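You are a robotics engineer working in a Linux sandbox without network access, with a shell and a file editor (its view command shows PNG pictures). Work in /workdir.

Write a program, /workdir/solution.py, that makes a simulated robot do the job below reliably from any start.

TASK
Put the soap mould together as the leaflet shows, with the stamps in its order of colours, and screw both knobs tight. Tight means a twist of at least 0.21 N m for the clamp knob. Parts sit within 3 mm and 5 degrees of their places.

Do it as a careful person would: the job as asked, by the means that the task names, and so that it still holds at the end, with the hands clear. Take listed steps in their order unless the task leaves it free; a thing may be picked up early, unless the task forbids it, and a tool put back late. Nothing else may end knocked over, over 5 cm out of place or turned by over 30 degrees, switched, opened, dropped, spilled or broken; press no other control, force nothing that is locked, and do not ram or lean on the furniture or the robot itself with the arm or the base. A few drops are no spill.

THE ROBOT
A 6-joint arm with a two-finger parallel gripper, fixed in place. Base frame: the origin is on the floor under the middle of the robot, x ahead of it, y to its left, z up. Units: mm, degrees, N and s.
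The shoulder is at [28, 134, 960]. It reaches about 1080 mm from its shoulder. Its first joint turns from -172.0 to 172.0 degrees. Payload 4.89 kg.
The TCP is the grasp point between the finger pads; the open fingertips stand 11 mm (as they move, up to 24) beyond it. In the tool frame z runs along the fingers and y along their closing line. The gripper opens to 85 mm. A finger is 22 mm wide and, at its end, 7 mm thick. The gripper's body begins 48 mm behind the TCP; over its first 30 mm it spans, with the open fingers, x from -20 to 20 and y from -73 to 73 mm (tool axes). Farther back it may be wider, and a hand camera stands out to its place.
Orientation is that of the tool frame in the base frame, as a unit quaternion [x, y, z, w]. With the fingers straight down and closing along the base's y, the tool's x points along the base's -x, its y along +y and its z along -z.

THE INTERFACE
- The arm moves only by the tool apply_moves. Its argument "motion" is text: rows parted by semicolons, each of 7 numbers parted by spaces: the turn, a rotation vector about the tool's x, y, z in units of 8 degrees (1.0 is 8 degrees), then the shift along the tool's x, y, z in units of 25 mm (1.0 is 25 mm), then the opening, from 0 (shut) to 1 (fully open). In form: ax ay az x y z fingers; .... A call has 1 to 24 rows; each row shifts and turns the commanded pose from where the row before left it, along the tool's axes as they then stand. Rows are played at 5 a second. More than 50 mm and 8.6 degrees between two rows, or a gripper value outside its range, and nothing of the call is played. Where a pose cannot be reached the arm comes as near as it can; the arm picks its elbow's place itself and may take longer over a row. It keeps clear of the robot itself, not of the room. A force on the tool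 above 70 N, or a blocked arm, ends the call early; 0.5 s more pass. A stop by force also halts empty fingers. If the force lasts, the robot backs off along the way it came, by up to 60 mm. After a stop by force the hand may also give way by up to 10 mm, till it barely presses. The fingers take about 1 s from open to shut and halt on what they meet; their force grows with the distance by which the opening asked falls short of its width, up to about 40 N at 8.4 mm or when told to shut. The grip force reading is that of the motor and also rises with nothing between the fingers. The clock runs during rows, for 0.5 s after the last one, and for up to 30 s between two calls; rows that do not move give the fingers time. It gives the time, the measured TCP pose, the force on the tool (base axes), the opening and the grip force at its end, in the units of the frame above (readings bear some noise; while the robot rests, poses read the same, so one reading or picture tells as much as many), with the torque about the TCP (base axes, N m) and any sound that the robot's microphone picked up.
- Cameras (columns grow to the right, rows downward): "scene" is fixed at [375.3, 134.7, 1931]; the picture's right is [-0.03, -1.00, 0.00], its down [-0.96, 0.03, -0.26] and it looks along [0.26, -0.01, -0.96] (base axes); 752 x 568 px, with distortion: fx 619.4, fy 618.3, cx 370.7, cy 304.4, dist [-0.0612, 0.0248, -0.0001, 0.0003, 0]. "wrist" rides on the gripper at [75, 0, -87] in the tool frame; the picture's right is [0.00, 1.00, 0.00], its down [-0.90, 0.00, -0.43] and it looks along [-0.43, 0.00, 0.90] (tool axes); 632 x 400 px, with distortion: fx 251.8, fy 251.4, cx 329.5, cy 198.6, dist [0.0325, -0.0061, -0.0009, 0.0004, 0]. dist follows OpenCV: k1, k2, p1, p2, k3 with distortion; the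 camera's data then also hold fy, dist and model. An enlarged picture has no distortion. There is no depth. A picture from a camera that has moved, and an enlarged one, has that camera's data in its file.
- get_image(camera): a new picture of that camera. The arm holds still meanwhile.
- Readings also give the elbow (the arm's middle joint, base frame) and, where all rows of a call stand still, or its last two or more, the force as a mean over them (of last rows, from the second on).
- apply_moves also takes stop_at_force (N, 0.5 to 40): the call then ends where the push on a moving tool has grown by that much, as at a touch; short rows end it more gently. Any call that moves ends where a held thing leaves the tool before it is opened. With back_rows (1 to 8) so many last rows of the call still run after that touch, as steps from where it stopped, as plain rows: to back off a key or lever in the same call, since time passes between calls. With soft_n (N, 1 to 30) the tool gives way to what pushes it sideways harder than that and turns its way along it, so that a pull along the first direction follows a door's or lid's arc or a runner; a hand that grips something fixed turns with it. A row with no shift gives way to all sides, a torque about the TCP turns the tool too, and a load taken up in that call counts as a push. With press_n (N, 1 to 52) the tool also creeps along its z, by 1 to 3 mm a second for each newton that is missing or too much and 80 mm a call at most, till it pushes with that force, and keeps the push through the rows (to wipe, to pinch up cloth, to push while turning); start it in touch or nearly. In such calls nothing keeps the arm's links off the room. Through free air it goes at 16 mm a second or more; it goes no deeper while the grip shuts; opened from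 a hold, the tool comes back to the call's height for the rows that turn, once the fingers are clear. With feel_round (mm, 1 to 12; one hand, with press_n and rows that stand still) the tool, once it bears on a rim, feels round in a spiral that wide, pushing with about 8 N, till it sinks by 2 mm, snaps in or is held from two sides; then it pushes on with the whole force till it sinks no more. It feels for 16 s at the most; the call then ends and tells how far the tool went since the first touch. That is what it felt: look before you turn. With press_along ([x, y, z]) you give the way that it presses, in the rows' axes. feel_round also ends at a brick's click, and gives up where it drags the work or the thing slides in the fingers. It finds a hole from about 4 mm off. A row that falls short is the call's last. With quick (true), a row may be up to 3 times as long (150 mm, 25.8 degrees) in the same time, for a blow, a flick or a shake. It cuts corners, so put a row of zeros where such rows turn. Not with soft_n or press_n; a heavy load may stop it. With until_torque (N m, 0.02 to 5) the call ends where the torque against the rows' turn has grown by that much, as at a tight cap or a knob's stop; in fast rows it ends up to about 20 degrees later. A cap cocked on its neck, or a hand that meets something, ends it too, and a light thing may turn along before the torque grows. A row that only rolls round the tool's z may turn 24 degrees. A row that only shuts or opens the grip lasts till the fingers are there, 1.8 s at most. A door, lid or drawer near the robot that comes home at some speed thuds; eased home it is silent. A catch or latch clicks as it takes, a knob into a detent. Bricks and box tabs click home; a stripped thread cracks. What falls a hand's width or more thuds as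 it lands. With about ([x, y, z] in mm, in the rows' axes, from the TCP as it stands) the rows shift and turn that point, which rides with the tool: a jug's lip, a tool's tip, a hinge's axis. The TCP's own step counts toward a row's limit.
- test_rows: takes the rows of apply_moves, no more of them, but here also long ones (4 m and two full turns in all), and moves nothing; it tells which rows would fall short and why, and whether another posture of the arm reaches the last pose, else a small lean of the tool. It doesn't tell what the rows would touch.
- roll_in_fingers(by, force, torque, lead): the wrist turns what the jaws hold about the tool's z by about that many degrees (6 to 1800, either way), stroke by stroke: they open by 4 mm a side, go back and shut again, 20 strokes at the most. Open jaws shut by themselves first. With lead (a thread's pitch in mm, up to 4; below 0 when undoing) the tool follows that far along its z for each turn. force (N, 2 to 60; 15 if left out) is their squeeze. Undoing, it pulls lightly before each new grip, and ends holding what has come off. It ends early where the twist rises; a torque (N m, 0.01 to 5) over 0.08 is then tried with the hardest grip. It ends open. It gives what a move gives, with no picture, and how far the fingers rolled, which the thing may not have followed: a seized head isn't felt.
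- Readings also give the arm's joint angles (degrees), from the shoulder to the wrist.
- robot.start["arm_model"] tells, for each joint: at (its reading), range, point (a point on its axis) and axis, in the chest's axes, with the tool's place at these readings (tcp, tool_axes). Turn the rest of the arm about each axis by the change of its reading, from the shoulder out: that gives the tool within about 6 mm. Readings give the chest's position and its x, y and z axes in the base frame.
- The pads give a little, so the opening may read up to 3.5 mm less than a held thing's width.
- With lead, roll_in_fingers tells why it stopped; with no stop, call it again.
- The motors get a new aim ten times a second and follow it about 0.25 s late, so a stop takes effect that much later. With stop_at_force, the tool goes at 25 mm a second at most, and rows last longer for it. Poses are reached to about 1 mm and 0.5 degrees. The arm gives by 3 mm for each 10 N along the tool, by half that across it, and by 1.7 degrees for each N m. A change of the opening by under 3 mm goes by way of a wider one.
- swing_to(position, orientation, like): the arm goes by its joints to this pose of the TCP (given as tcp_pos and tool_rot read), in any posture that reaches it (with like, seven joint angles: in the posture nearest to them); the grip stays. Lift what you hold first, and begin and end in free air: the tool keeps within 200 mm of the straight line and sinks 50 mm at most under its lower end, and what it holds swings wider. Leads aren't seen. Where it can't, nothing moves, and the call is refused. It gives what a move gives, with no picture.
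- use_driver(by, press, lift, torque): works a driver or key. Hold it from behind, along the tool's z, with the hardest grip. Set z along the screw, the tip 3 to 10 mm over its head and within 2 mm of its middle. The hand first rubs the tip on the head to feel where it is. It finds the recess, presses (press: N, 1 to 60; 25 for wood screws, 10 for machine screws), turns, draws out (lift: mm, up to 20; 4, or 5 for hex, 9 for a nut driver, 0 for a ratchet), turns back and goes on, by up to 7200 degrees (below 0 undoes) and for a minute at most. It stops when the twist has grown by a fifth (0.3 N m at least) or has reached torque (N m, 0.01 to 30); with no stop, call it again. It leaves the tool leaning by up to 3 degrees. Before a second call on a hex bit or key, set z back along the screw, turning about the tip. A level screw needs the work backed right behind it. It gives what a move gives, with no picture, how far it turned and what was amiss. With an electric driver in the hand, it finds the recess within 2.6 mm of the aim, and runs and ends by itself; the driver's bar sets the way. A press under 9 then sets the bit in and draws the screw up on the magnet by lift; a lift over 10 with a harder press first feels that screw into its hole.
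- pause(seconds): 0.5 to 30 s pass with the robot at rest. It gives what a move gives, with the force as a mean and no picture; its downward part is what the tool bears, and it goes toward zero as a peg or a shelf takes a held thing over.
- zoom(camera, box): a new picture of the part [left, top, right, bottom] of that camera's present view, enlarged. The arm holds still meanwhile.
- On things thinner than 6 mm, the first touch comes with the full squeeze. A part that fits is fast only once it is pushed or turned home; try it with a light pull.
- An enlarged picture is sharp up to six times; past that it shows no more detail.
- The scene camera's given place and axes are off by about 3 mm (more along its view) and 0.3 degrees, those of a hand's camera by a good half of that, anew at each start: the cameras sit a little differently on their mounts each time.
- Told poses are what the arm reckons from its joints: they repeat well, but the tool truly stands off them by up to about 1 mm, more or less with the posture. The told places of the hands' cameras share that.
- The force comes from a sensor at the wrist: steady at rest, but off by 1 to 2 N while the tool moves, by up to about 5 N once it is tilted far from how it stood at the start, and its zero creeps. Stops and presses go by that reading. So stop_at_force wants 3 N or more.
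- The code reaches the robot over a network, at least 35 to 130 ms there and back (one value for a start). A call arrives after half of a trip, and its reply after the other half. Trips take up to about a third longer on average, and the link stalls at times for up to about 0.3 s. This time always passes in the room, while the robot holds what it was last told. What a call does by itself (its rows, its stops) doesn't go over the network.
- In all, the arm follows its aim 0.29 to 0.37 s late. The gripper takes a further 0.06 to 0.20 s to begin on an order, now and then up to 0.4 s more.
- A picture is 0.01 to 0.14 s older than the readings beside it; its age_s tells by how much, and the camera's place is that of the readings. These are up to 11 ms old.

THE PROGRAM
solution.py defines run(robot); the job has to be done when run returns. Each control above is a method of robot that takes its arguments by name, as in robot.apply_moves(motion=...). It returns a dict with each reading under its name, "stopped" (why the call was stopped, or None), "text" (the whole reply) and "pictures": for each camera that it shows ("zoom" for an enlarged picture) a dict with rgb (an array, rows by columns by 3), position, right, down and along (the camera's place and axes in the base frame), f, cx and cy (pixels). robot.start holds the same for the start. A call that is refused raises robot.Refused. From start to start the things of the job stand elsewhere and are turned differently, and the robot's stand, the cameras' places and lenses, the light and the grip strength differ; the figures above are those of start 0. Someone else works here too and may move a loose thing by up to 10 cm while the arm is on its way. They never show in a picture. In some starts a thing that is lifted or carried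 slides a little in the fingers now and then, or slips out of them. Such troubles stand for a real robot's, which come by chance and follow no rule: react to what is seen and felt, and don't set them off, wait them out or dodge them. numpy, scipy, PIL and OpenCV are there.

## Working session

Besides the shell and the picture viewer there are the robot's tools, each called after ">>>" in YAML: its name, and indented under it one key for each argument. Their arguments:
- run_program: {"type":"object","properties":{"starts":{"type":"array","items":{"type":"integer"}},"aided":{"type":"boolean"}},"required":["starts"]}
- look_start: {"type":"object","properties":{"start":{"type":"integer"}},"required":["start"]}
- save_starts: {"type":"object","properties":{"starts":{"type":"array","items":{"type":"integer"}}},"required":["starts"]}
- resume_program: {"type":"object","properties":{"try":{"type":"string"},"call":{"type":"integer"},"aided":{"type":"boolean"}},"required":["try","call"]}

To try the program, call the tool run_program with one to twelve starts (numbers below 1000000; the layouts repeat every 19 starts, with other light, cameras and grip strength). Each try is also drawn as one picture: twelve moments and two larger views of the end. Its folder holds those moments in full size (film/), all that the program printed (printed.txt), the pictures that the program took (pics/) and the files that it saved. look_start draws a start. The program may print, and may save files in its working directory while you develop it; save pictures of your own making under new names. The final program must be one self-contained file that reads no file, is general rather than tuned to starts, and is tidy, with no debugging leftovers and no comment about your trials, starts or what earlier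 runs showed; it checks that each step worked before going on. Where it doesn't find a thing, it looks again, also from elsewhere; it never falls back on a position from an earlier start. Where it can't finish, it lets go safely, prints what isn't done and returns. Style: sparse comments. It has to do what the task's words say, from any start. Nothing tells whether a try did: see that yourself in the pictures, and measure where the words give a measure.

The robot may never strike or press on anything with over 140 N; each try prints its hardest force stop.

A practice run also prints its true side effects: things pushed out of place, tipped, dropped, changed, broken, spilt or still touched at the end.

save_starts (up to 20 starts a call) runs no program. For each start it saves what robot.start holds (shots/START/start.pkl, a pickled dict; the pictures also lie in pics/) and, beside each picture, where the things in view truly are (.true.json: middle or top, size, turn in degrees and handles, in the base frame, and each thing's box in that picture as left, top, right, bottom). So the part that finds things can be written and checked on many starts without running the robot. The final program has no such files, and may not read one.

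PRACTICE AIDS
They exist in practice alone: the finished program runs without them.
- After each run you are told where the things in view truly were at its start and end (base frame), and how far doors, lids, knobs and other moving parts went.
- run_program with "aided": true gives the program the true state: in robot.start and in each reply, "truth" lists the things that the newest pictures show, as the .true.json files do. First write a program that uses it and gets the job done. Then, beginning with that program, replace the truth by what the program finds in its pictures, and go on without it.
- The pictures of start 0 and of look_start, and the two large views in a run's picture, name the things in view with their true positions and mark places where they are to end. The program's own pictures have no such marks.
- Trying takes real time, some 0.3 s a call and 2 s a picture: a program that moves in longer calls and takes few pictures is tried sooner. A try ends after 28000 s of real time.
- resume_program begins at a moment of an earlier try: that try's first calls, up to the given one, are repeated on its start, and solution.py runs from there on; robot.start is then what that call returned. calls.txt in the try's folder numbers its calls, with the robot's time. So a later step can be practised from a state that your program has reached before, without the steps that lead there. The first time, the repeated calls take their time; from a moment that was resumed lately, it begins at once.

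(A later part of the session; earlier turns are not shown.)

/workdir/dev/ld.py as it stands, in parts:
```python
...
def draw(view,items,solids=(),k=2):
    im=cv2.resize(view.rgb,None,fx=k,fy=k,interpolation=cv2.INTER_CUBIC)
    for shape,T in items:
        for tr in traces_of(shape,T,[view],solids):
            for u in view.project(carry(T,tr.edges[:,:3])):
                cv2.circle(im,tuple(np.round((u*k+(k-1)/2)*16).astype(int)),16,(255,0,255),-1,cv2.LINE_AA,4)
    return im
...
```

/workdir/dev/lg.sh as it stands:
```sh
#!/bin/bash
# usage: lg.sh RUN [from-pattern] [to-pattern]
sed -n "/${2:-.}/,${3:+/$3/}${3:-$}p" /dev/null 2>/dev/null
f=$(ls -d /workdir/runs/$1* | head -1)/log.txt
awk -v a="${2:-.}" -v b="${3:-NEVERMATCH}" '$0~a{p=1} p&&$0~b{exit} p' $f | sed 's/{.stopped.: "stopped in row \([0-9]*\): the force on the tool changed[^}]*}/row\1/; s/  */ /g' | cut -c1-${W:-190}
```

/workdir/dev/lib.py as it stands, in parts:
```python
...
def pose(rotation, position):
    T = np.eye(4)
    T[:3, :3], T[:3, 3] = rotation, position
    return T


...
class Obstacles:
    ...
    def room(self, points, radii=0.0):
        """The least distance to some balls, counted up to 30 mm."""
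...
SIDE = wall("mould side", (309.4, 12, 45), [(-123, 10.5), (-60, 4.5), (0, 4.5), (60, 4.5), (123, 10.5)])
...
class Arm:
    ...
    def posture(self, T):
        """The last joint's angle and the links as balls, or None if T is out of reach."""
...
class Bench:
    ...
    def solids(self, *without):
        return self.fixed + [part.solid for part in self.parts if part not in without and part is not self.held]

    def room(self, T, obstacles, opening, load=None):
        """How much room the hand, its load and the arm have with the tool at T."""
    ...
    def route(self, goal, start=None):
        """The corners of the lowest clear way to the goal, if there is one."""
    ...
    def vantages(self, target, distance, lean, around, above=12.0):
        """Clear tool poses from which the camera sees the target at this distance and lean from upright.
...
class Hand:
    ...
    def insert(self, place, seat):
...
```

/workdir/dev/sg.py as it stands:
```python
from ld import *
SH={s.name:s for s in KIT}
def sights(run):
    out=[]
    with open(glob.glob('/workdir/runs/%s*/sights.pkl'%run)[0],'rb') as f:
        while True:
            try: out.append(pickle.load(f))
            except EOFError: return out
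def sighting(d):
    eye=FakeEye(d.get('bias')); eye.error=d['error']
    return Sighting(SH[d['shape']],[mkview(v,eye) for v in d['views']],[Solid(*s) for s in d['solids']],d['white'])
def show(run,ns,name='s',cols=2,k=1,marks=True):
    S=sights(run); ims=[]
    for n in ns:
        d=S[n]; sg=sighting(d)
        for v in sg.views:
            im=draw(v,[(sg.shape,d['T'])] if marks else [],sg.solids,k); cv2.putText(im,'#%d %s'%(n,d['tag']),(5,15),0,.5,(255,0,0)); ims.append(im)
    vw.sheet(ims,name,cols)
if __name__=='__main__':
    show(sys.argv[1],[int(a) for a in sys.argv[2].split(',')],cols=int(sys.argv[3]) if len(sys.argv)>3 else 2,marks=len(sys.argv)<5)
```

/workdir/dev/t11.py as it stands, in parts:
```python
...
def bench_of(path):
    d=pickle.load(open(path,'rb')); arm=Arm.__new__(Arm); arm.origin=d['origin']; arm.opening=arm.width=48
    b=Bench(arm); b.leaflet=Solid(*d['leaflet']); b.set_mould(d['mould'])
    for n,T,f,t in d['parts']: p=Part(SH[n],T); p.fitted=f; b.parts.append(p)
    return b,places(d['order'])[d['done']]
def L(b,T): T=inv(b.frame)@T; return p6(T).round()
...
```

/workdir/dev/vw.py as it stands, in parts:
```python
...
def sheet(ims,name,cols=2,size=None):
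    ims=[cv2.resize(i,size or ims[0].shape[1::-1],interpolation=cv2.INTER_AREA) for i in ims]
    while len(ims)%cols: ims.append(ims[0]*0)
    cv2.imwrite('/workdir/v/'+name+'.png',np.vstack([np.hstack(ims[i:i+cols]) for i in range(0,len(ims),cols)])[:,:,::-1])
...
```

View /workdir/v/s.png

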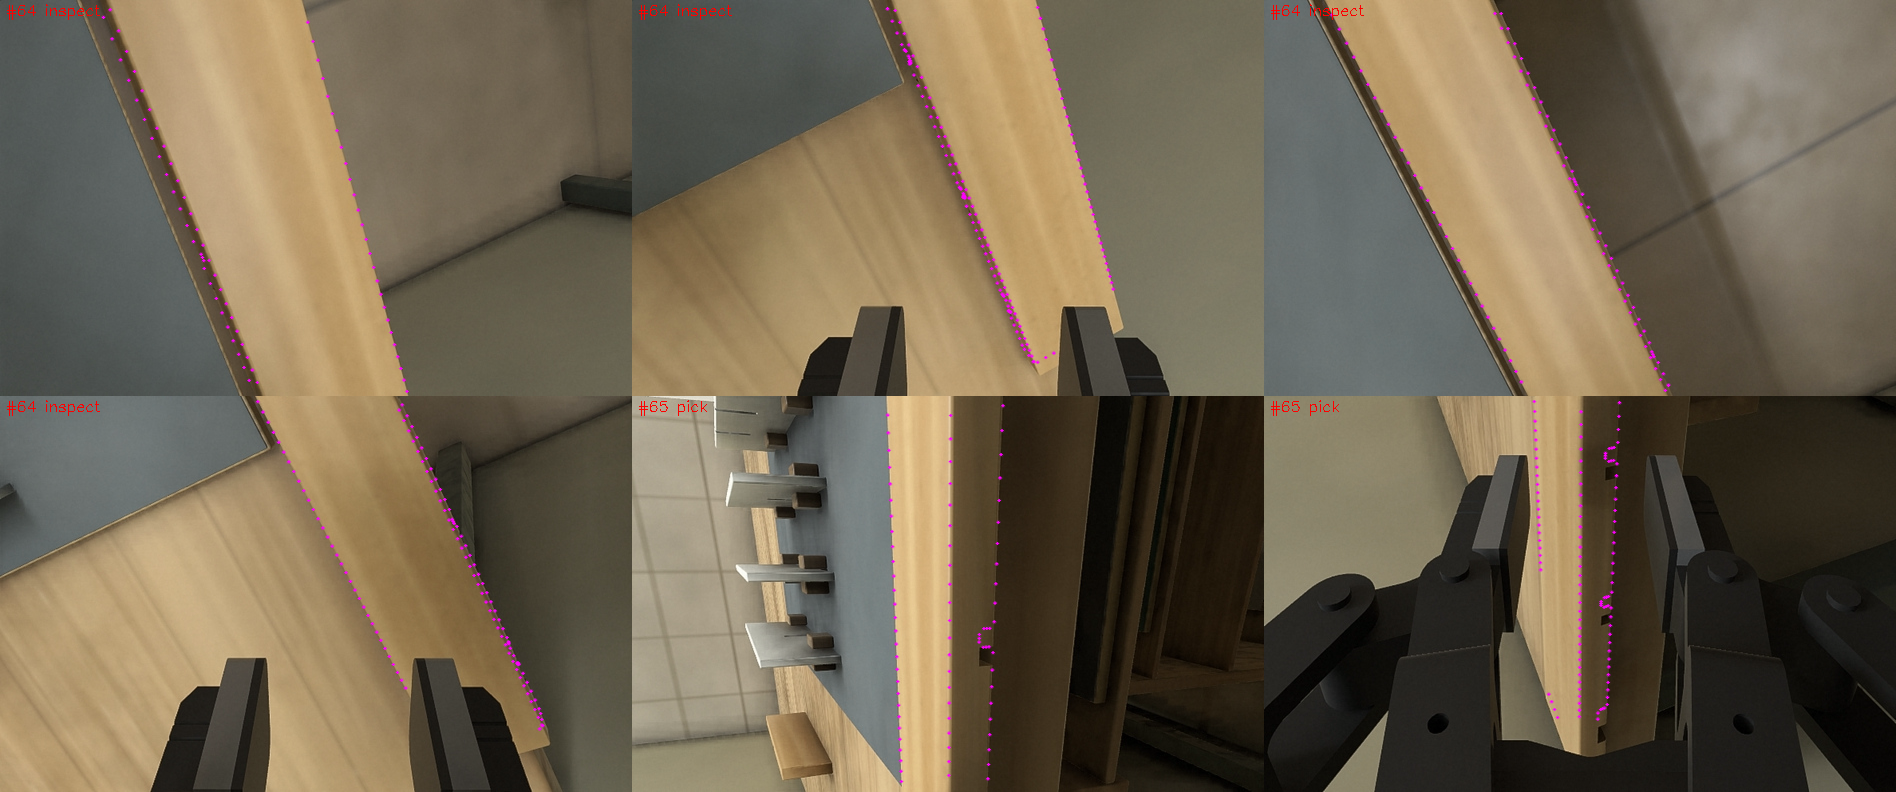

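```bash
cd /workdir; cat > dev/t30.py <<'EOF'
from t11 import *
b,pl=bench_of('runs/038_start244/state09.pkl')
p=[p for p in b.parts if p.shape is SIDE and not p.fitted][0]
def P(x,y,z,*e): return b.frame@pose(Rotation.from_euler('xyz',e,degrees=True).as_matrix(),(x,y,z))
p.T=P(-268.1,445.2,-22.1,-89.9,0.1,90.1)
arm=b.arm; arm.opening=arm.width=26
ob=Obstacles(b.solids())
for back in (32,64):
    T=P(-301.1-back,445.1,-22.1,-90.1,-0.1,-89.9); arm.T=arm.aim=T
    print('back',back,'room',b.room(T,ob,26),'roll',arm.posture(T) and arm.posture(T)[0])
    for lean,around in ((30,35),(14,-60)):
        for V in list(itertools.islice(b.vantages(p.T[:3,3],190+309/4,lean,around),8)):
            r=b.route(V); print('  ',L(b,V),round(arm.posture(V)[0]),r and [L(b,c)[:3] for c in r])
EOF
./py dev/t30.py; ls runs/038_start244/film | head -20
```

```text
back 32 room -inf roll None
   [-231.  408.  145.  164.   13. -113.] -22 None
   [-207.  390.  133.  153.    1. -144.] 6 None
   [-262.  410.  150.  180.   18.  -80.] -50 None
   [-225.  375.  203.  164.   13. -113.] -25 None
   [-201.  357.  191.  153.    1. -144.] 3 None
   [-256.  377.  208.  180.   18.  -80.] -52 None
   [-238.  401.  145.  165.   16. -114.] -21 None
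   [-214.  384.  133.  152.    4. -145.] 6 None
   [-285.  491.  146. -168.   -5. -118.] 0 None
   [-262.  469.  152. -174.    1. -151.] 29 None
   [-316.  496.  139. -166.  -12.  -85.] -31 None
   [-301.  490.  211. -168.   -5. -118.] 1 None
   [-278.  467.  217. -174.    1. -151.] 30 None
   [-332.  495.  204. -166.  -12.  -85.] -30 None
   [-288.  478.  149. -169.   -0. -117.] -2 None
   [-265.  456.  153. -177.    4. -151.] 27 None
back 64 room -inf roll None
   [-231.  408.  145.  164.   13. -113.] -22 None
   [-207.  390.  133.  153.    1. -144.] 6 None
   [-262.  410.  150.  180.   18.  -80.] -50 None
   [-225.  375.  203.  164.   13. -113.] -25 None
   [-201.  357.  191.  153.    1. -144.] 3 None
   [-256.  377.  208.  180.   18.  -80.] -52 None
   [-238.  401.  145.  165.   16. -114.] -21 None
   [-214.  384.  133.  152.    4. -145.] 6 None
   [-285.  491.  146. -168.   -5. -118.] 0 None
   [-262.  469.  152. -174.    1. -151.] 29 None
   [-316.  496.  139. -166.  -12.  -85.] -31 None
   [-301.  490.  211. -168.   -5. -118.] 1 None
   [-278.  467.  217. -174.    1. -151.] 30 None
   [-332.  495.  204. -166.  -12.  -85.] -30 None
   [-288.  478.  149. -169.   -0. -117.] -2 None
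   [-265.  456.  153. -177.    4. -151.] 27 None
00_0s.png
01_26s.png
02_80s.png
03_110s.png
04_141s.png
05_178s.png
06_223s.png
07_276s.png
08_341s.png
09_447s.png
10_559s.png
11_670s.png
```

View /workdir/runs/038_start244/film.png

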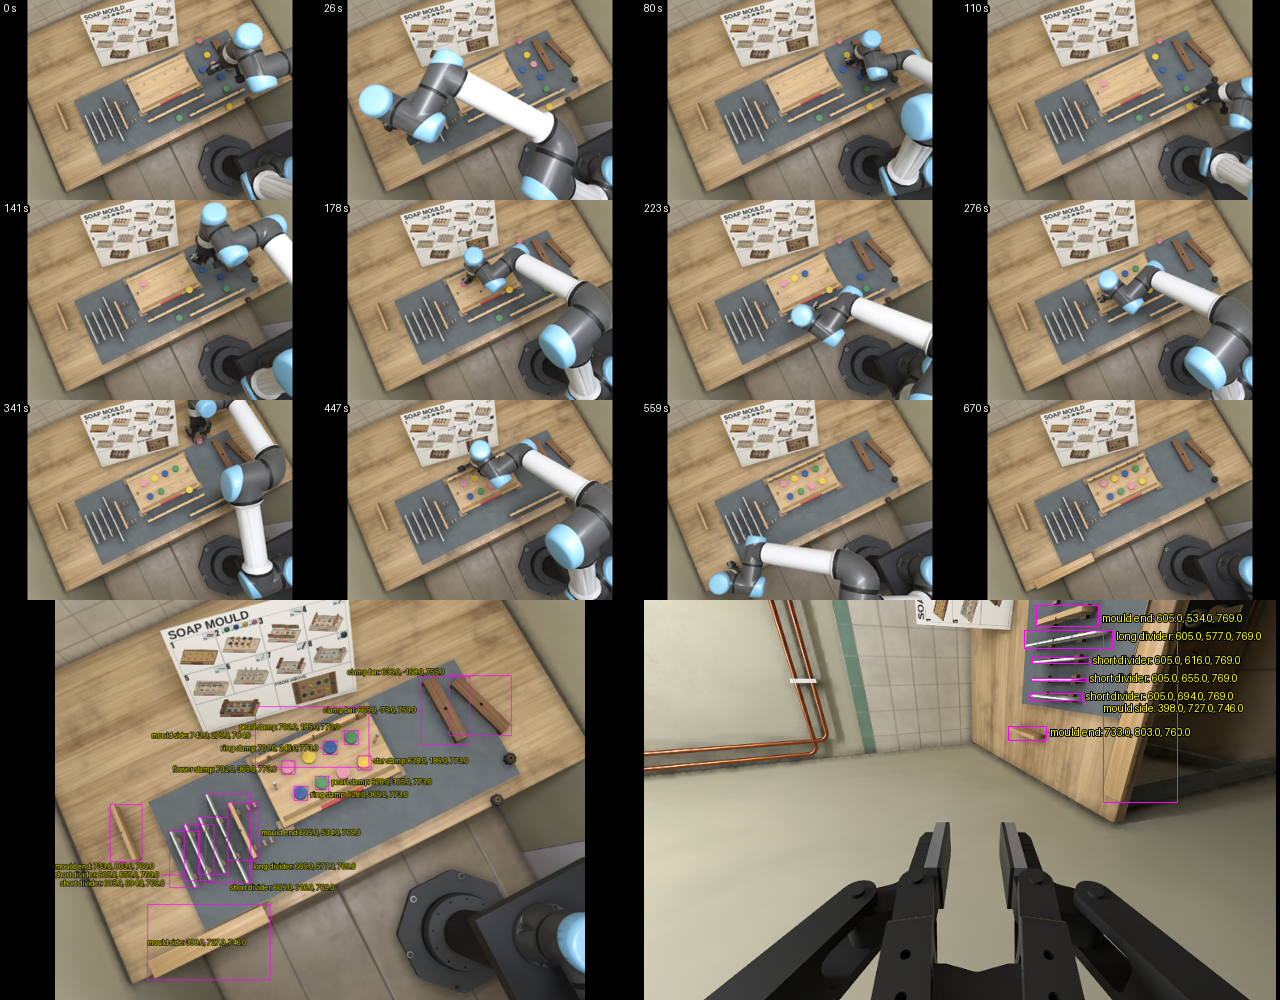

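```bash
cd /workdir; W=130 dev/lg.sh 038_start229 "DROP short" | grep -v "stock#" | head -60; echo ======; W=130 dev/lg.sh 038_start238 "DROP short" | grep -v "stock#" | head -80
```

```text
 685 937.4 DROP short divider 0.8011203268520486 [-31.6 107.1 109.8 0.2 -0.3 0.2]
 687 941.1 TROUBLE dropped on purpose
 708 962.8 inspect#118 short divider [-60.2 419.3 1.4 0.3 -0. -0. ] [ 0. 0.1 -1.4] 0.97
 708 962.8 plan none
 708 962.8 TROUBLE there is no room to grip a short divider
 714 998.9 inspect#119 short divider [-5.6 80.5 42. 90. -0.1 9.6] [ 0. -0.6 0.1] 0.97
 714 998.9 plan stage c38.3 play 14 tool [ 19.2 53.9 42.1 90. 0.1 -170.4] -> [-40. 302. 32.4 180. 0. 180. ]
 718 1007.2 pick#120 [-0.3 0.3 -0.1 -0.2 -0. 0. ] 0.96
 726 1019.8 TROUBLE the fingers did not close on the short divider
 737 1029.4 mould [665. 324.9 766.2] -0.01
 741 1036.5 inspect#121 short divider [-6.9 84.8 42.3 90. -0.1 11.4] [-0.2 0. -4.3] 0.97
 741 1036.5 plan stage c38.7 play 14 tool [ 18.7 59. 42.3 90. 0.1 -168.6] -> [-40. 302. 32.4 180. 0. 180. ]
 745 1045.2 pick#122 [ 0.1 -0.1 0. -0.2 0.2 -0.2] 0.97
 752 1056.2 TROUBLE the fingers did not close on the short divider
 759 1066.5 inspect#123 short divider [-60. 419.2 1.9 0.4 -0.1 0. ] [ 0.2 -0.1 0.5] 0.93
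 759 1066.5 plan none
 764 1101.2 inspect#124 short divider [-7.8 90. 41.7 90.1 -0.2 12.7] [ 0. -0.5 -5.3] 0.94
 764 1101.2 plan stage c20.7 play 14 tool [ -47.3 81. 59.5 179.8 37.2 -167.4] -> [-15. 284.1 97.9 180. -53. 90. ]
 767 1109.5 pick#125 [ 0.2 0.2 0. 0.1 -0. -0. ] 0.94
 775 1122.0 shut short divider [-0.3 0.1 -0.1 -0.2 -0.1 -0.1] F [-0.5 -1. 0.1] M [0.08, -0.02, 0.09]
 777 1123.8 hold#126 [-0.7 0.3 -0.1 0.1 0.2 0.1] 0.91 w 40.0 
 780 1132.2 hold#127 [-0. 0.1 -0.1 -0. 0. -0.1] 0.94 w 40.0 
 785 1141.8 push True [ 0.9 0.1 -0. ] F [-0.7 -1.1 4.3] w 40.0
 786 1141.8 apply_moves row5 F [-0.7, -0.6, 1.3] w 40.0 36.4 z 864.2
 788 1146.1 TROUBLE there is no room to grip a short divider
 794 1156.9 inspect#128 short divider [-60.2 419. 2. 0.3 -0.2 -0. ] [-0.2 -0.2 0.1] 0.94
 794 1156.9 plan final c5.5 play 14 tool [-46.8 418.8 32.4 179.7 14.2 179.9] -> [ 13.5 60. 50.3 180. 14. 180. ]
 797 1161.4 pick#129 [-0. -0. 0.1 -0. 0. 0. ] 0.90
 808 1175.1 hold#130 [-0.5 0. -0.5 -0. -0.1 -0. ] 0.92 w 3.9 
 811 1181.3 hold#131 [-0. 0. -0. -0. -0. 0.] 0.92 w 3.9 
 815 1188.9 hold#132 [ 0. 0.1 -0. -0. 0. 0. ] 0.93 w 3.9 
 815 1188.9 tip True F [0.3 0.8 0.6] M [-0.01, 0.07, 0.05]
 816 1193.0 push True [-0.2 -0.1 -2. ] F [ 0.3 -0.5 0.2] w 3.9
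 823 1202.5 drop [0.2]
 825 1202.5 advance#133 [ 0. 0.2 0.4 -0.1 -0. -0.4] 0.92
 825 1202.5 PLACE 15 short divider
 829 1209.8 inspect#134 short divider [ -14.6 298.1 56.7 -101.7 87.5 79.1] [0.7 4.8 0.8] 0.62
 829 1209.8 TROUBLE a short divider is not where it was
 849 1232.0 inspect#139 short divider [ -5.4 67.1 40.9 -179.8 -15.6 179.8] [-3.3 3.6 7.9] 0.05
 849 1232.0 TROUBLE a short divider is not where it was
 869 1252.3 inspect#144 short divider [ -5.9 -38.7 60. 1.3 -0.1 -89.9] [3.8 1.6 3.6] 0.40
 869 1252.3 TROUBLE a short divider is not where it was
 878 1258.9 mould [665. 324.9 766.2] -0.01
 923 1287.8 TROUBLE no short divider is to be seen
 954 1334.8 TROUBLE no short divider is to be seen
 985 1381.6 TROUBLE no short divider is to be seen
 994 1418.9 mould [665. 324.9 766.2] -0.01
1024 1435.2 TROUBLE no short divider is to be seen
1055 1482.1 TROUBLE no short divider is to be seen
1086 1529.2 TROUBLE no short divider is to be seen
1095 1566.8 mould [665. 324.9 766.2] -0.01
1125 1583.2 TROUBLE no short divider is to be seen
1125 1583.2 TROUBLE the short divider could not be fitted
======
 550 748.9 DROP short divider 0.9468720171493983 [ -2.3 59.5 108.2 0.1 -0.1 -0.3]
 552 751.9 TROUBLE dropped on purpose
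 574 770.3 inspect#94 short divider [ 0.7 60.4 19.7 -179.9 -0. -179.9] [0. 0.2 0.2] 0.94
 574 770.3 plan stage c25.1 play 14 tool [ 42.2 60.6 42.8 -179.8 -37. -180. ] -> [-128.1 341. 98.9 -180. 53. -180. ]
 577 777.0 pick#95 [-0. -0.3 -0. -0. 0. 0. ] 0.86
 585 788.4 shut short divider [ 0.1 0.1 0.2 -0.2 -0.2 0.1] F [ 1.6 -1.2 0.8] M [0.18, 0.12, -0.11]
 588 790.3 hold#96 [ 0.1 -0.2 -0.5 0.3 0.1 0.1] 0.83 w 4.0 
 591 795.7 hold#97 [-0.2 -0.1 0.1 0.2 -0. 0.1] 0.83 w 4.0 
 596 804.9 push True [ 0.3 -0.2 0.8] F [-0.2 0.7 8.4] w 4.0
 597 804.9 apply_moves row4 F [0.1, 0.9, 2.4] w 4.0 17.4 z 865.6
 603 817.9 inspect#98 short divider [-105.2 337.2 57.1 -116. 86.1 65.6] [ 1.4 -3.9 -1.4] 0.00
 603 817.9 TROUBLE a short divider is not where it was
 623 837.1 inspect#103 short divider [-67. 414. 12.1 2.2 -0.1 -0.1] [-0.9 1.1 -2.2] 0.51
 623 837.1 TROUBLE a short divider is not where it was
 632 844.6 mould [615.2 124.8 766.7] -0.02
 681 907.4 inspect#108 short divider [ -59.9 419.1 1.8 -0.2 0.1 -180. ] [-0.2 0.1 -0.9] 0.97
 681 907.4 plan final c3.1 play 14 tool [ -44. 419. 30.2 179.8 0.1 -180. ] -> [ 16. 60. 48.4 180. -0. 180. ]
 684 911.6 pick#109 [ 0.1 -0.2 0.1 0. 0.1 -0. ] 0.91
 695 924.8 hold#110 [-0.2 -0.4 -0.2 0.6 -0. 0.1] 0.93 w 4.0 
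 698 929.7 hold#111 [ 0.1 0. 3.2 -0.1 0.1 -0.2] 0.72 w 4.0 SLID
 698 929.7 TROUBLE the short divider has slid in the fingers
 703 936.3 hold#112 [-1. -0. 1.2 -0. -2.4 -0.2] 0.77 w 4.0 SLID
 708 942.9 apply_moves {'stopped': 'stopped in row 9: the held thing left the tool; the commanded pose is now the measured one'} F
 708 945.2 TROUBLE the short divider has left the fingers
 760 1012.4 inspect#123 short divider [-69.3 288.4 -5.9 -60.9 -0.3 -0.1] [-0.5 -2.4 0.1] 0.94
 760 1012.4 plan stage c30.9 play 14 tool [ -69.3 314.9 8.9 -119.1 0.3 179.9] -> [-60. 302. 32.4 180. 0. 180. ]
 762 1016.7 apply_moves {'stopped': 'stopped in row 6: the force on the tool passed its limit at 91 N (the readings are from after
 762 1018.4 TROUBLE the move ended early: stopped in row 6: the force on the tool passed its limit at 91 N (the readings are from 
 771 1025.5 mould [615.8 124.7 766.7] 0.22
 790 1046.2 inspect#128 short divider [-68.4 291. -16.9 -90.1 -0.4 -0.2] [1. 5.2 1.9] 0.72
 790 1046.2 plan stage c36.6 play 7 tool [ -68.6 291.1 3.8 -179.9 0.4 179.8] -> [-270.3 561.2 -4.4 -180. 0. -90.2]
 794 1056.6 pick#129 [ 0. 0. -1.6 -0. 0.1 0. ] 0.78
 803 1069.7 TROUBLE the fingers did not close on the short divider
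 810 1078.8 inspect#130 short divider [-68.5 291.6 -19.1 89.6 -0.7 0.6] [-0.1 2.2 2.1] 0.16
 810 1078.8 TROUBLE a short divider is not where it was
 831 1100.1 inspect#135 short divider [-203.3 343. 2. -179.4 -0.1 -0. ] [-0. -0.2 -0. ] 0.98
 831 1100.1 plan stage c16.7 play 14 tool [-195.8 342.7 25.1 179.3 -36.9 -179.6] -> [-81.9 380. 64.9 180. 53. -0. ]
 834 1111.7 pick#136 [-0. 0.3 -0.2 -0.1 0. -0. ] 0.95
 839 1118.7 shut short divider [ 0.3 -0.5 0.2 0.2 -0.1 0.2] F [ 1.3 -1.3 1.1] M [0.2, 0.11, -0.14]
 842 1120.4 hold#137 [-0.1 -0.1 -0. -0.1 0. 0.1] 0.91 w 4.0 
 846 1129.1 hold#138 [-0. -0. 0. -0. -0. 0.] 0.91 w 4.0 
 851 1138.7 push True [-0.3 0.2 0.6] F [ 0.8 -1.4 9. ] w 4.0
 852 1138.7 apply_moves row4 F [1.0, -1.4, 0.8] w 4.0 18.1 z 831.3
 854 1142.8 TROUBLE the short divider could not be fitted
```

```bash
cd /workdir; ./py - <<'EOF' 2>&1 | tail -3
import sys; sys.path.insert(0,'dev')
from sg import *
ims=[]
for run,ns in (('038_start229',[134]),('038_start238',[98,123])):
    S=sights(run)
    for n in ns:
        d=S[n]; sg=sighting(d)
        for v in sg.views:
            im=draw(v,[(sg.shape,d['T'])],sg.solids,1); cv2.putText(im,'%s #%d'%(run[-3:],n),(5,15),0,.5,(255,0,0)); ims.append(im)
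vw.sheet(ims,'s',3)
EOF
```

```text
(no output)
```

View /workdir/v/s.png

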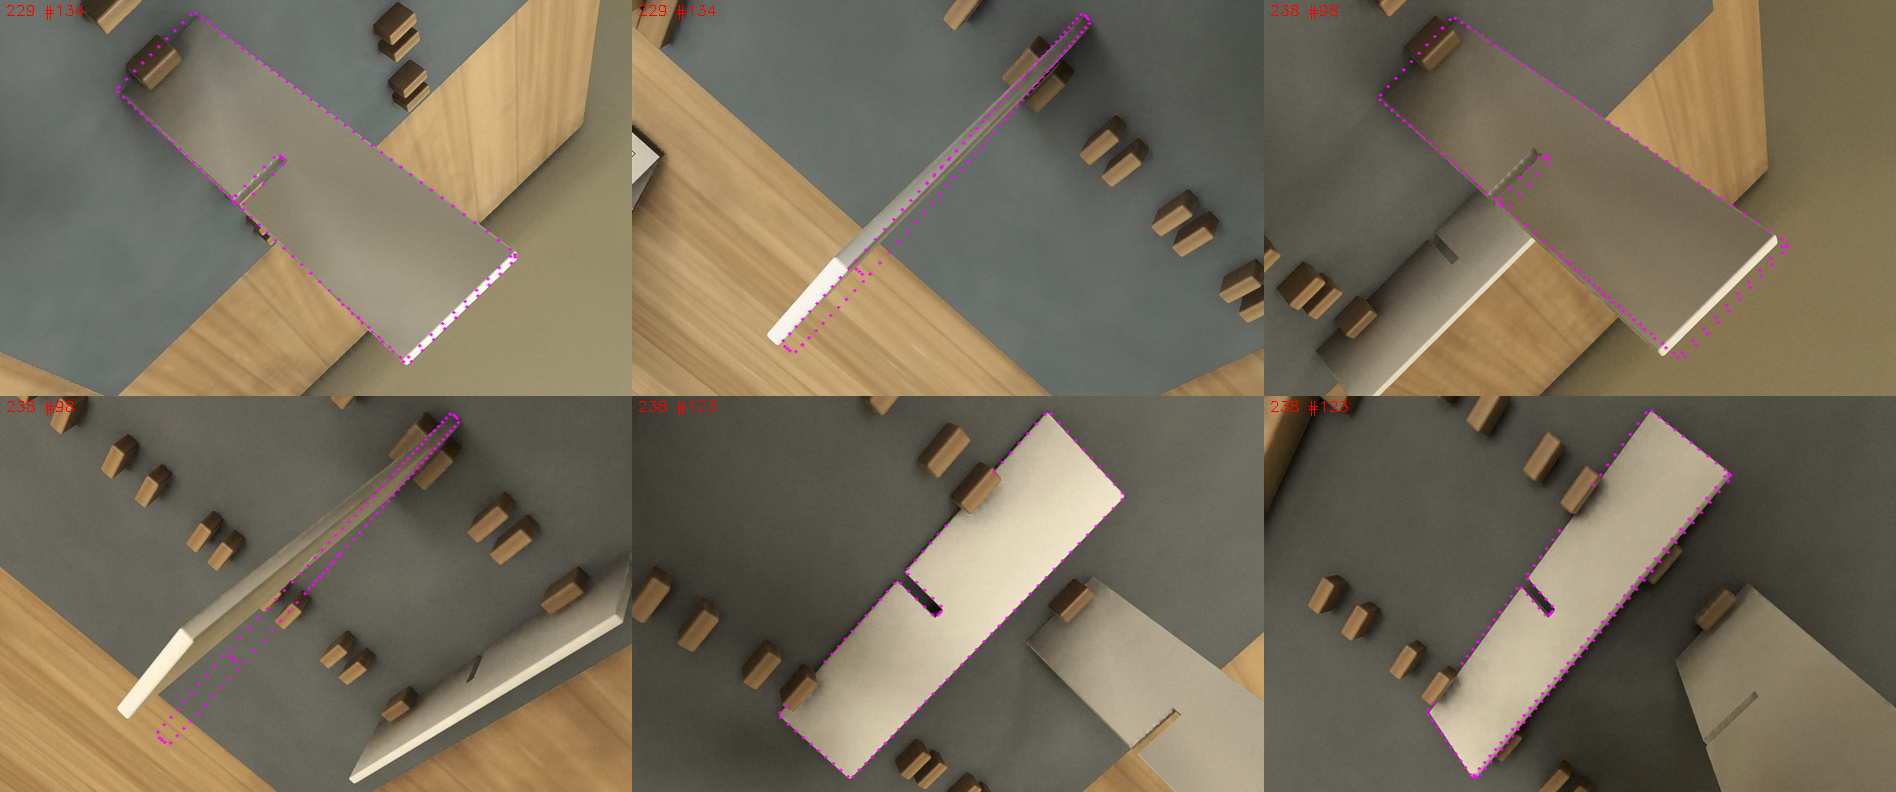

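```bash
cd /workdir; W=135 dev/lg.sh 038_start232 "PLACE 10" | grep -v "stock#\|apply_moves row" | head -75
```

```text
 421 621.8 PLACE 10 mould end
 425 629.4 inspect#66 mould end [-59.6 215.3 1.8 0.5 0. 0. ] [ 0.6 0.2 -0.7] 0.95
 425 629.4 plan final c2.6 play 14 tool [ -86.6 215. 30.3 -179.5 0. 0. ] -> [ 27. 123. 48.5 180. -0. 180. ]
 429 637.5 pick#67 [-0.1 0.1 0.3 0. -0.1 -0. ] 0.95
 437 646.7 hold#68 [-0.5 -0.2 -0.3 -0. 0.1 0. ] 0.94 w 10.1 
 438 646.7 apply_moves {'stopped': 'stopped in row 9: the held thing left the tool; the commanded pose is now the measured one'} F [-0.
 438 650.3 TROUBLE the move ended early: stopped in row 9: the held thing left the tool; the commanded pose is now the measured one
 459 673.0 inspect#73 mould end [-60.2 214.7 2.2 0.6 0. -0. ] [ 0.3 0.2 -0.2] 0.97
 459 673.0 plan final c2.6 play 14 tool [ -87.2 214.4 30.7 -179.4 0. -0. ] -> [ 27. 123. 48.5 180. -0. 180. ]
 463 680.5 pick#74 [-0.5 -0. 0.2 0. -0.1 0. ] 0.95
 474 694.4 hold#75 [-0.2 -0.2 -0.2 0. -0. -0.1] 0.93 w 10.1 
 475 700.2 DROP mould end 0.6654602899730739 [ -27.8 133.4 123.3 0. 0.4 -109.8]
 477 703.9 TROUBLE dropped on purpose
 498 724.6 inspect#80 mould end [-60.1 259. 2.6 -0. 0.1 0. ] [ 0.1 -0. 0.1] 0.97
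 498 724.6 plan final c2.5 play 14 tool [-87. 259. 31.1 180. 0.1 0. ] -> [ 27. 123. 48.5 180. -0. 180. ]
 502 732.2 pick#81 [ 0.3 0.3 -0.1 0. -0.2 -0. ] 0.95
 510 741.6 hold#82 [-0.3 -0.1 -0. -0. 0.2 0. ] 0.94 w 10.1 
 514 750.5 hold#83 [-0.1 0. -0.1 -0. -0.1 -0.1] 0.93 w 10.1 
 518 758.1 hold#84 [ 0.2 -0.1 -2.2 -0. 3.8 -0.2] 0.92 w 10.1 SLID
 518 758.1 TROUBLE the mould end has slid in the fingers
 523 767.5 hold#85 [ 0.3 -0. -2.1 0. 4.2 -0.1] 0.94 w 10.1 SLID
 538 786.0 mould [715.2 274.8 766.5] 0.0
 542 792.6 inspect#86 mould end [ 52.9 -53. 60.7 -177.6 3. 89.2] [ 0.5 -4.7 1.5] 0.30
 542 792.6 TROUBLE a mould end is not where it was
 562 812.3 inspect#91 mould end [ -24.8 165.7 9. 92.9 -8.2 -112. ] [0.1 0.4 0.1] 0.93
 562 812.3 plan stage c30.6 play 14 tool [ -45.8 195.3 4.6 -87.1 -8.2 -112. ] -> [ 30. -250. 32.5 180. 0. 180. ]
 566 820.0 pick#92 [-0.3 -0.1 0.3 -0. -0.2 -0. ] 0.94
 573 831.6 TROUBLE the fingers did not close on the mould end
 580 842.3 inspect#93 mould end [ -18.7 165.4 8.6 90.5 -7.7 -113.7] [-1.8 -0.4 -6.1] 0.91
 580 842.3 plan stage c33.4 play 14 tool [ -38.7 195.8 5.6 -89.5 -7.7 -113.7] -> [ 30. -250. 32.5 180. 0. 180. ]
 584 849.3 pick#94 [ 0.1 0.3 0.1 0.3 -0.2 0.5] 0.71
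 591 860.7 TROUBLE the fingers did not close on the mould end
 602 873.5 mould [715.2 274.8 766.5] 0.0
 606 881.1 inspect#95 mould end [-200.4 200.3 1.9 -0.2 -0.1 90.2] [ 0.6 -0.1 -0.6] 0.97
 606 881.1 plan final c2.1 play 14 tool [-200.4 173.3 30.3 179.8 -0.1 90.2] -> [ 27. 123. 48.5 180. -0. 180. ]
 610 888.3 pick#96 [-0.4 0.1 0.5 0. 0. -0. ] 0.95
 621 902.3 hold#97 [-0.1 -0.2 -0.3 -0. -0.1 -0.1] 0.92 w 10.1 
 624 907.9 hold#98 [-0.9 0.1 3.5 0. -4.6 0.1] 0.94 w 10.1 SLID
 628 915.4 hold#99 [-0. -0. 0.1 -0. 0.1 -0.1] 0.94 w 10.1 
 628 915.4 tip True F [ 0.5 -0.4 -0.3] M [0.02, 0.02, 0.02]
 631 924.7 push True [-0.1 0.2 -1.2] F [ 1.1 -0.1 2.6] w 10.1
 638 934.3 drop [11.1]
 640 934.3 advance#100 [-0.4 -0.3 -0.4 0.2 0.4 0.3] 0.70
 644 939.7 inspect#101 mould end [ -2.2 122.4 29.7 -0.1 -5. -178.9] [ 2.7 0.9 -1. ] 0.67
 644 939.7 plan final c1.4 play 14 tool [ 27.1 122.9 55.7 179.9 -5. -178.9] -> [ 27. 123. 48.5 180. -0. 180. ]
 647 943.4 pick#102 [-0.4 -1.1 0.1 0. 0. -1. ] 0.81
 658 957.5 hold#103 [-0.8 -0.4 -0.3 -0.1 1.6 -0.2] 0.82 w 10.1 
 661 960.7 hold#104 [-0.1 -0. 0.3 0. 0.3 -0.1] 0.76 w 10.1 
 665 967.9 hold#105 [ 1.1 0.3 -4.9 0.1 8.5 -0. ] 0.87 w 10.1 SLID
 665 967.9 TROUBLE the mould end has slid in the fingers
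 670 977.5 hold#106 [-0. 0.4 -3.1 0.1 1.7 0.2] 0.92 w 10.1 SLID
 681 997.0 inspect#107 mould end [ -17.5 170.8 7.5 -86.5 -6.8 -115.8] [-5.6 -0.5 0.9] 0.50
 681 997.0 TROUBLE a mould end is not where it was
 701 1017.3 inspect#112 mould end [ -17.7 172.2 7.3 85.1 -10. -123.2] [-0.2 -0.7 -0.4] 0.96
 701 1017.3 plan stage c28.9 play 14 tool [ -42.9 189.2 9.9 -94.9 -10. -123.2] -> [ 10. -250. 32.5 180. 0. 180. ]
 705 1024.5 pick#113 [-0.6 -0.1 -0.1 -0.1 -0.2 0. ] 0.87
 712 1035.9 shut mould end [ 0. -0.1 -0.3 0.3 -0.2 -0.3] F [ 0.1 -0.5 1.1] M [-0.02, -0.05, 0.03]
 715 1037.7 hold#114 [ 0.1 0.1 0.7 0. 0.4 -0.1] 0.78 w 10.1 
 718 1044.3 hold#115 [-1.1 -0.1 4.7 -0. 1.9 0. ] 0.90 w 10.1 SLID
 723 1054.0 TROUBLE the mould end could not be fitted
```

```bash
cd /workdir; W=135 dev/lg.sh 038_start237 "PLACE 8" | grep -v "stock#\|apply_moves row\|pick#" | head -90
```

```text
 326 453.6 PLACE 8 mould side
 330 458.5 inspect#52 mould side [-171.9 -67.1 4.7 -0.3 -0.1 90.6] [ 0. -0.1 0.1] 0.98
 330 458.5 plan final c0.7 play 14 tool [-172.1 -67.1 33.7 -179.7 0.1 -89.4] -> [ 78. -0. 46.5 -180. 0. -90. ]
 344 476.9 hold#54 [ 0.1 -0.2 -0.1 -0.1 0.2 -0. ] 0.96 w 12.0 
 345 483.7 DROP mould side 0.8680010131003244 [ 77.9 -1.5 115.4 -0.3 -0.1 89.9]
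 346 483.7 apply_moves {'heard': 'thud'} F [-0.4, 0.2, 0.8] w 37.7 0.1 z 842.1
 347 487.3 TROUBLE dropped on purpose
 369 510.6 inspect#59 mould side [78. -0.7 21.8 0.7 -0.1 90. ] [-0.1 -0. -0.6] 0.93
 369 510.6 plan final c0.7 play 14 tool [ 78.3 -0.7 50.8 179.3 0.1 -90. ] -> [ 78. -0. 46.5 -180. 0. -90. ]
 380 524.6 hold#61 [-0.1 0.1 -0.3 -0.1 0.1 0.1] 0.93 w 12.0 
 383 528.0 hold#62 [ 0.1 0. 0.1 0.2 0.1 -0.1] 0.96 w 12.0 
 386 536.0 tip True F [-6.1 -1.3 5.5] M [-0.01, 0.22, 0.0]
 387 537.2 push True [-0.4 0.2 0.4] F [-4.8 0.2 5. ] w 12.0
 391 540.7 advance#63 [-0.4 0.1 0. -0.4 -0.2 -0. ] 0.97
 391 540.7 PLACE 9 mould side
 397 545.6 inspect#64 mould side [-235. 39.2 4.7 -0.3 -0.1 88.2] [ 0.2 -0.1 0.2] 0.99
 397 545.6 plan final c0.9 play 14 tool [-235.1 39.1 33.7 -179.7 0.1 -91.8] -> [-78. -0. 46.5 180. -0. 90. ]
 411 563.6 hold#66 [-0.2 -0.1 0. -0.1 0.1 -0. ] 0.96 w 12.0 
 415 572.9 hold#67 [-0. -0. -0.1 0. -0. 0. ] 0.96 w 12.0 
 418 581.2 tip True F [ 1.6 -0.9 4.8] M [-0.05, 0.0, 0.0]
 419 582.5 push True [-0.1 -0.3 0.7] F [ 1. -1. 6.5] w 12.0
 423 585.9 advance#68 [-0. 0.3 -0.3 -0.4 -0.2 -0.1] 0.97
 423 585.9 PLACE 10 mould end
 427 593.0 inspect#69 mould end [-60.2 215.4 1.9 0.7 0. -0. ] [-0.1 0.4 -0.4] 0.97
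 427 593.0 plan final c2.5 play 14 tool [ -87.2 215.1 30.4 -179.3 0. -0. ] -> [ 27. 123. 48.6 180. 0. 180. ]
 442 614.1 hold#71 [-0. -0.3 0.1 -0. 0.3 0. ] 0.94 w 9.9 
 446 622.8 hold#72 [ 0.1 0. 0. -0. 0. 0. ] 0.94 w 9.9 
 450 630.5 hold#73 [-0. 0. -0.1 0. 0.1 0. ] 0.92 w 9.9 
 450 630.5 tip True F [-0.5 -1. 0.5] M [0.03, -0.09, 0.02]
 451 634.5 push True [-0.2 -0.4 -2.8] F [ 0.6 -0.3 0.7] w 9.9
 458 643.8 drop [0.2]
 460 643.8 advance#74 [-0.8 0.3 0.2 -0.2 0.4 -0.2] 0.94
 460 643.8 PLACE 11 mould end
 464 649.4 inspect#75 mould end [-60.2 259.3 1.9 0.6 0.2 -0. ] [-0.1 0.1 -0.4] 0.97
 464 649.4 plan final c1.3 play 14 tool [-33.1 259. 30.3 179.4 -0.2 180. ] -> [ 27. -123. 48.4 180. 0. 180. ]
 478 666.6 hold#77 [-0.2 -0.1 -0.4 -0.1 -0.2 0. ] 0.94 w 9.9 
 481 672.0 hold#78 [-0.1 0.2 0. -0. -0.1 -0.1] 0.94 w 9.9 
 485 679.3 hold#79 [ 0. -0. -0. 0. -0.2 0.1] 0.94 w 9.9 
 485 679.3 tip True F [0.1 0.8 0.6] M [-0.09, 0.0, 0.01]
 486 683.0 push True [-0.1 0.2 -2. ] F [ 0.2 -0. 0.2] w 9.9
 493 692.2 drop [0.5]
 495 692.2 advance#80 [ 1.2 0.1 0.2 -0. -0.2 0. ] 0.94
 495 692.2 PLACE 12 long divider
 500 698.8 inspect#81 long divider [-60. 302.2 2.4 0.4 -0.1 -0. ] [ 0.1 0.3 -0.1] 0.96
 500 698.8 plan final c0.4 play 14 tool [-32.1 302. 30.8 179.6 0.1 180. ] -> [ -0. 28. 48.4 -180. 0. -90. ]
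 514 716.0 hold#83 [ 0.1 -0.2 0.1 0.1 0. 0.1] 0.97 w 3.9 
 517 722.0 hold#84 [-0. 0.1 0. -0.2 0. -0.1] 0.96 w 3.9 
 521 729.2 hold#85 [-0. -0.2 0.1 0.6 -0. 0. ] 0.96 w 3.9 
 521 729.2 tip True F [0.2 0.2 0.7] M [-0.01, -0.02, -0.02]
 522 732.8 push True [-0.4 0.4 -2.6] F [2. 0.1 0.7] w 3.9
 529 742.5 drop [0.]
 531 742.5 advance#86 [ 0.3 0.2 0.4 -0.5 -0. 0. ] 0.96
 531 742.5 PLACE 13 short divider
 535 747.9 inspect#87 short divider [-60.3 341.5 1.6 0.4 -0.2 -0. ] [-0.2 0.4 -0.8] 0.96
 535 747.9 plan final c3.1 play 14 tool [-44.4 341.3 30. 179.6 0.2 180. ] -> [ 16. -0. 48.4 180. 0. 180. ]
 549 766.2 hold#89 [ 0.1 -0.1 -0.3 -0.1 -0.1 0.1] 0.93 w 3.9 
 552 770.8 hold#90 [-0. 0. -0. -0. -0. -0.] 0.86 w 3.9 
 556 777.8 hold#91 [-0. 0.1 0. -0. 0. -0.2] 0.90 w 3.9 
 556 777.8 tip True F [0.2 0.2 0.2] M [-0.08, 0.05, 0.05]
 557 781.4 push True [-0.9 0.9 -1.4] F [-2.9 -0.8 3.6] w 3.9
 564 789.9 drop [7.2]
 566 789.9 advance#92 [-1.5 0.7 0.2 -0.3 -0.1 0.4] 0.94
 570 794.5 inspect#93 short divider [-1.2 0.6 27. -0.1 -0.5 0.4] [ 0.2 -0.1 -0.4] 0.93
 570 794.5 plan final c4.5 play 14 tool [ 32.5 0.9 55.7 -179.9 0.5 -179.6] -> [ 34. -0. 48.4 180. 0. 180. ]
 581 807.2 hold#95 [-0.1 -0.1 -0.1 -0. -0.1 0.1] 0.91 w 3.9 
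 584 810.1 hold#96 [-0. -0. -0. 0. -0. -0.] 0.91 w 3.9 
 588 817.2 hold#97 [ 0. 0. 0. -0. 0. -0.] 0.91 w 3.9 
 588 817.2 tip True F [-0.2 0.1 0.4] M [-0.01, -0.03, 0.0]
 589 820.9 push True [ 0.3 0.1 -2.3] F [-0.2 -0.4 0.7] w 3.9
 596 829.8 drop [0.3]
 598 829.8 advance#98 [ 0. 0.3 0.3 -0.2 -0.1 -0.1] 0.85
 598 829.8 PLACE 14 short divider
 602 835.7 inspect#99 short divider [-60.2 380.1 2.2 0.1 -0.1 0. ] [-0. -0.1 -0.1] 0.97
 602 835.7 plan final c3.1 play 14 tool [ -44.3 380.1 30.6 179.9 0.1 -180. ] -> [ 16. 60. 48.4 180. 0. 180. ]
 613 849.2 hold#101 [ 0.1 -0. 0.1 -0. 0.1 0. ] 0.93 w 3.9 
 616 854.1 hold#102 [-0. -0. 0. -0. 0. 0.] 0.93 w 3.9 
 620 861.3 hold#103 [ 0. -0. 0. -0. 0. -0.] 0.89 w 3.9 
 620 861.3 tip True F [-0.3 -0.1 0.9] M [0.01, -0.04, 0.02]
 621 865.1 push True [ 1.5 -0.2 -1.4] F [2.7 0.6 1.8] w 3.9
 628 873.8 drop [4.8]
 630 873.8 advance#104 [-0.4 0.2 0.2 -0.1 0.6 0.3] 0.90
 634 878.5 inspect#105 short divider [ 2.2 60.3 24.7 -0.7 3.6 0.2] [ 2.7 0. -0.3] 0.93
 634 878.5 plan final c4.4 play 14 tool [ 20. 60.7 52. -179.3 -3.6 -179.8] -> [ 16. 60. 48.4 180. 0. 180. ]
 648 896.1 hold#107 [-0.2 -0.1 0. -0. 0. 0. ] 0.85 w 3.9 
 651 898.5 hold#108 [-0.2 -0. -0.5 -0. -0.2 0. ] 0.93 w 3.9 
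 655 905.6 hold#109 [-0.1 0. -0.5 -0. -0.2 0. ] 0.93 w 3.9 
 655 905.6 tip True F [ 0.3 0. -0.2] M [0.01, 0.05, 0.02]
 656 909.1 push True [-1.2 -0.3 -1.9] F [-3.5 0. 2.1] w 3.9
 663 918.1 drop [7.2]
 665 918.1 advance#110 [-1.6 0.2 0.5 -0.1 -1.2 -0.3] 0.94
```

```bash
cd /workdir; W=135 dev/lg.sh 038_start237 "665  918.1" | grep -v "stock#\|pick#" | head -30; ./py dev/sg.py 038_start237 91,92,93,103,104,105,109,110 4 nomarks
```

```text
 665 918.1 advance#110 [-1.6 0.2 0.5 -0.1 -1.2 -0.3] 0.94
 669 922.8 inspect#111 short divider [-1.5 60. 25.7 -0.3 -3.5 -0.3] [ 0.1 -0.2 -2. ] 0.93
 669 922.8 plan final c4.6 play 14 tool [ 30.7 59.9 56.1 -179.7 3.5 179.7] -> [ 34. 60. 48.4 180. 0. 180. ]
 680 935.9 hold#113 [-0. -0.1 -0.1 -0. -0. 0. ] 0.91 w 3.9 
 683 938.8 hold#114 [-0. 0. -0. -0. -0. 0.] 0.91 w 3.9 
 687 945.8 hold#115 [-0. -0. -0. -0. -0. -0.] 0.91 w 3.9 
 687 945.8 tip True F [ 0.1 0.3 -0.3] M [-0.04, 0.01, 0.04]
 688 949.6 push True [ 1.4 -0.3 -1.1] F [4. 0.8 2.6] w 3.9
 693 955.2 apply_moves row5 F [0.0, -0.1, 1.7] w 0.0 28.6 z 834.6
 695 958.8 drop [4.]
 697 958.8 advance#116 [ 0. -0.1 0.5 0.1 0.2 0.4] 0.93
 701 963.5 inspect#117 short divider [ 2.4 60. 25.3 0.3 3.9 0.4] [2.4 0.1 0.8] 0.94
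 701 963.5 plan final c4.3 play 14 tool [ 20.3 59.9 52.5 179.7 -3.9 -179.6] -> [ 16. 60. 48.4 180. 0. 180. ]
 715 981.1 hold#119 [-0.1 -0.1 -0.3 -0.1 -0.1 0.1] 0.93 w 3.9 
 718 983.9 hold#120 [-0. 0. -0. -0. -0. -0.] 0.93 w 3.9 
 722 991.0 hold#121 [ 0.1 0. 0. -0. 0. -0.1] 0.90 w 3.9 
 722 991.0 tip True F [0.4 0.3 0.7] M [-0.04, 0.04, 0.01]
 723 994.7 push True [ 0.4 0.7 -2.2] F [-0.3 1.2 0.6] w 3.9
 730 1004.3 drop [0.2]
 732 1004.3 advance#122 [ 0. 0.8 0.4 -0.4 -0.1 0. ] 0.92
 732 1004.3 PLACE 15 short divider
 736 1009.9 inspect#123 short divider [-60.1 419.4 2.1 0.3 -0.1 0. ] [ 0.1 0.2 -0.4] 0.95
 736 1009.9 plan final c5.5 play 14 tool [-46.7 419.2 32.5 179.7 14.1 179.9] -> [ 13.4 -60. 50.3 180. 14. 180. ]
 749 1026.1 hold#125 [-0.1 -0.1 0. 0. 0.1 0.1] 0.92 w 3.9 
 752 1031.6 hold#126 [ 0. -0. -0. 0. -0.1 -0. ] 0.92 w 3.9 
 756 1038.9 hold#127 [ 0. -0. -0. -0. -0. -0.1] 0.92 w 3.9 
 756 1038.9 tip True F [ 0. -0.2 -0.1] M [0.05, 0.0, 0.03]
 757 1038.9 apply_moves row9 F [0.6, 0.4, 0.9] w 3.9 34.9 z 830.7
 759 1048.6 push False [0.4 0.1 2.4] F [-1.7 0.4 10. ] w 3.9
 763 1052.0 hold#128 [ 0. -0. 0. 0. -0. -0.] 0.92 w 3.9 
```

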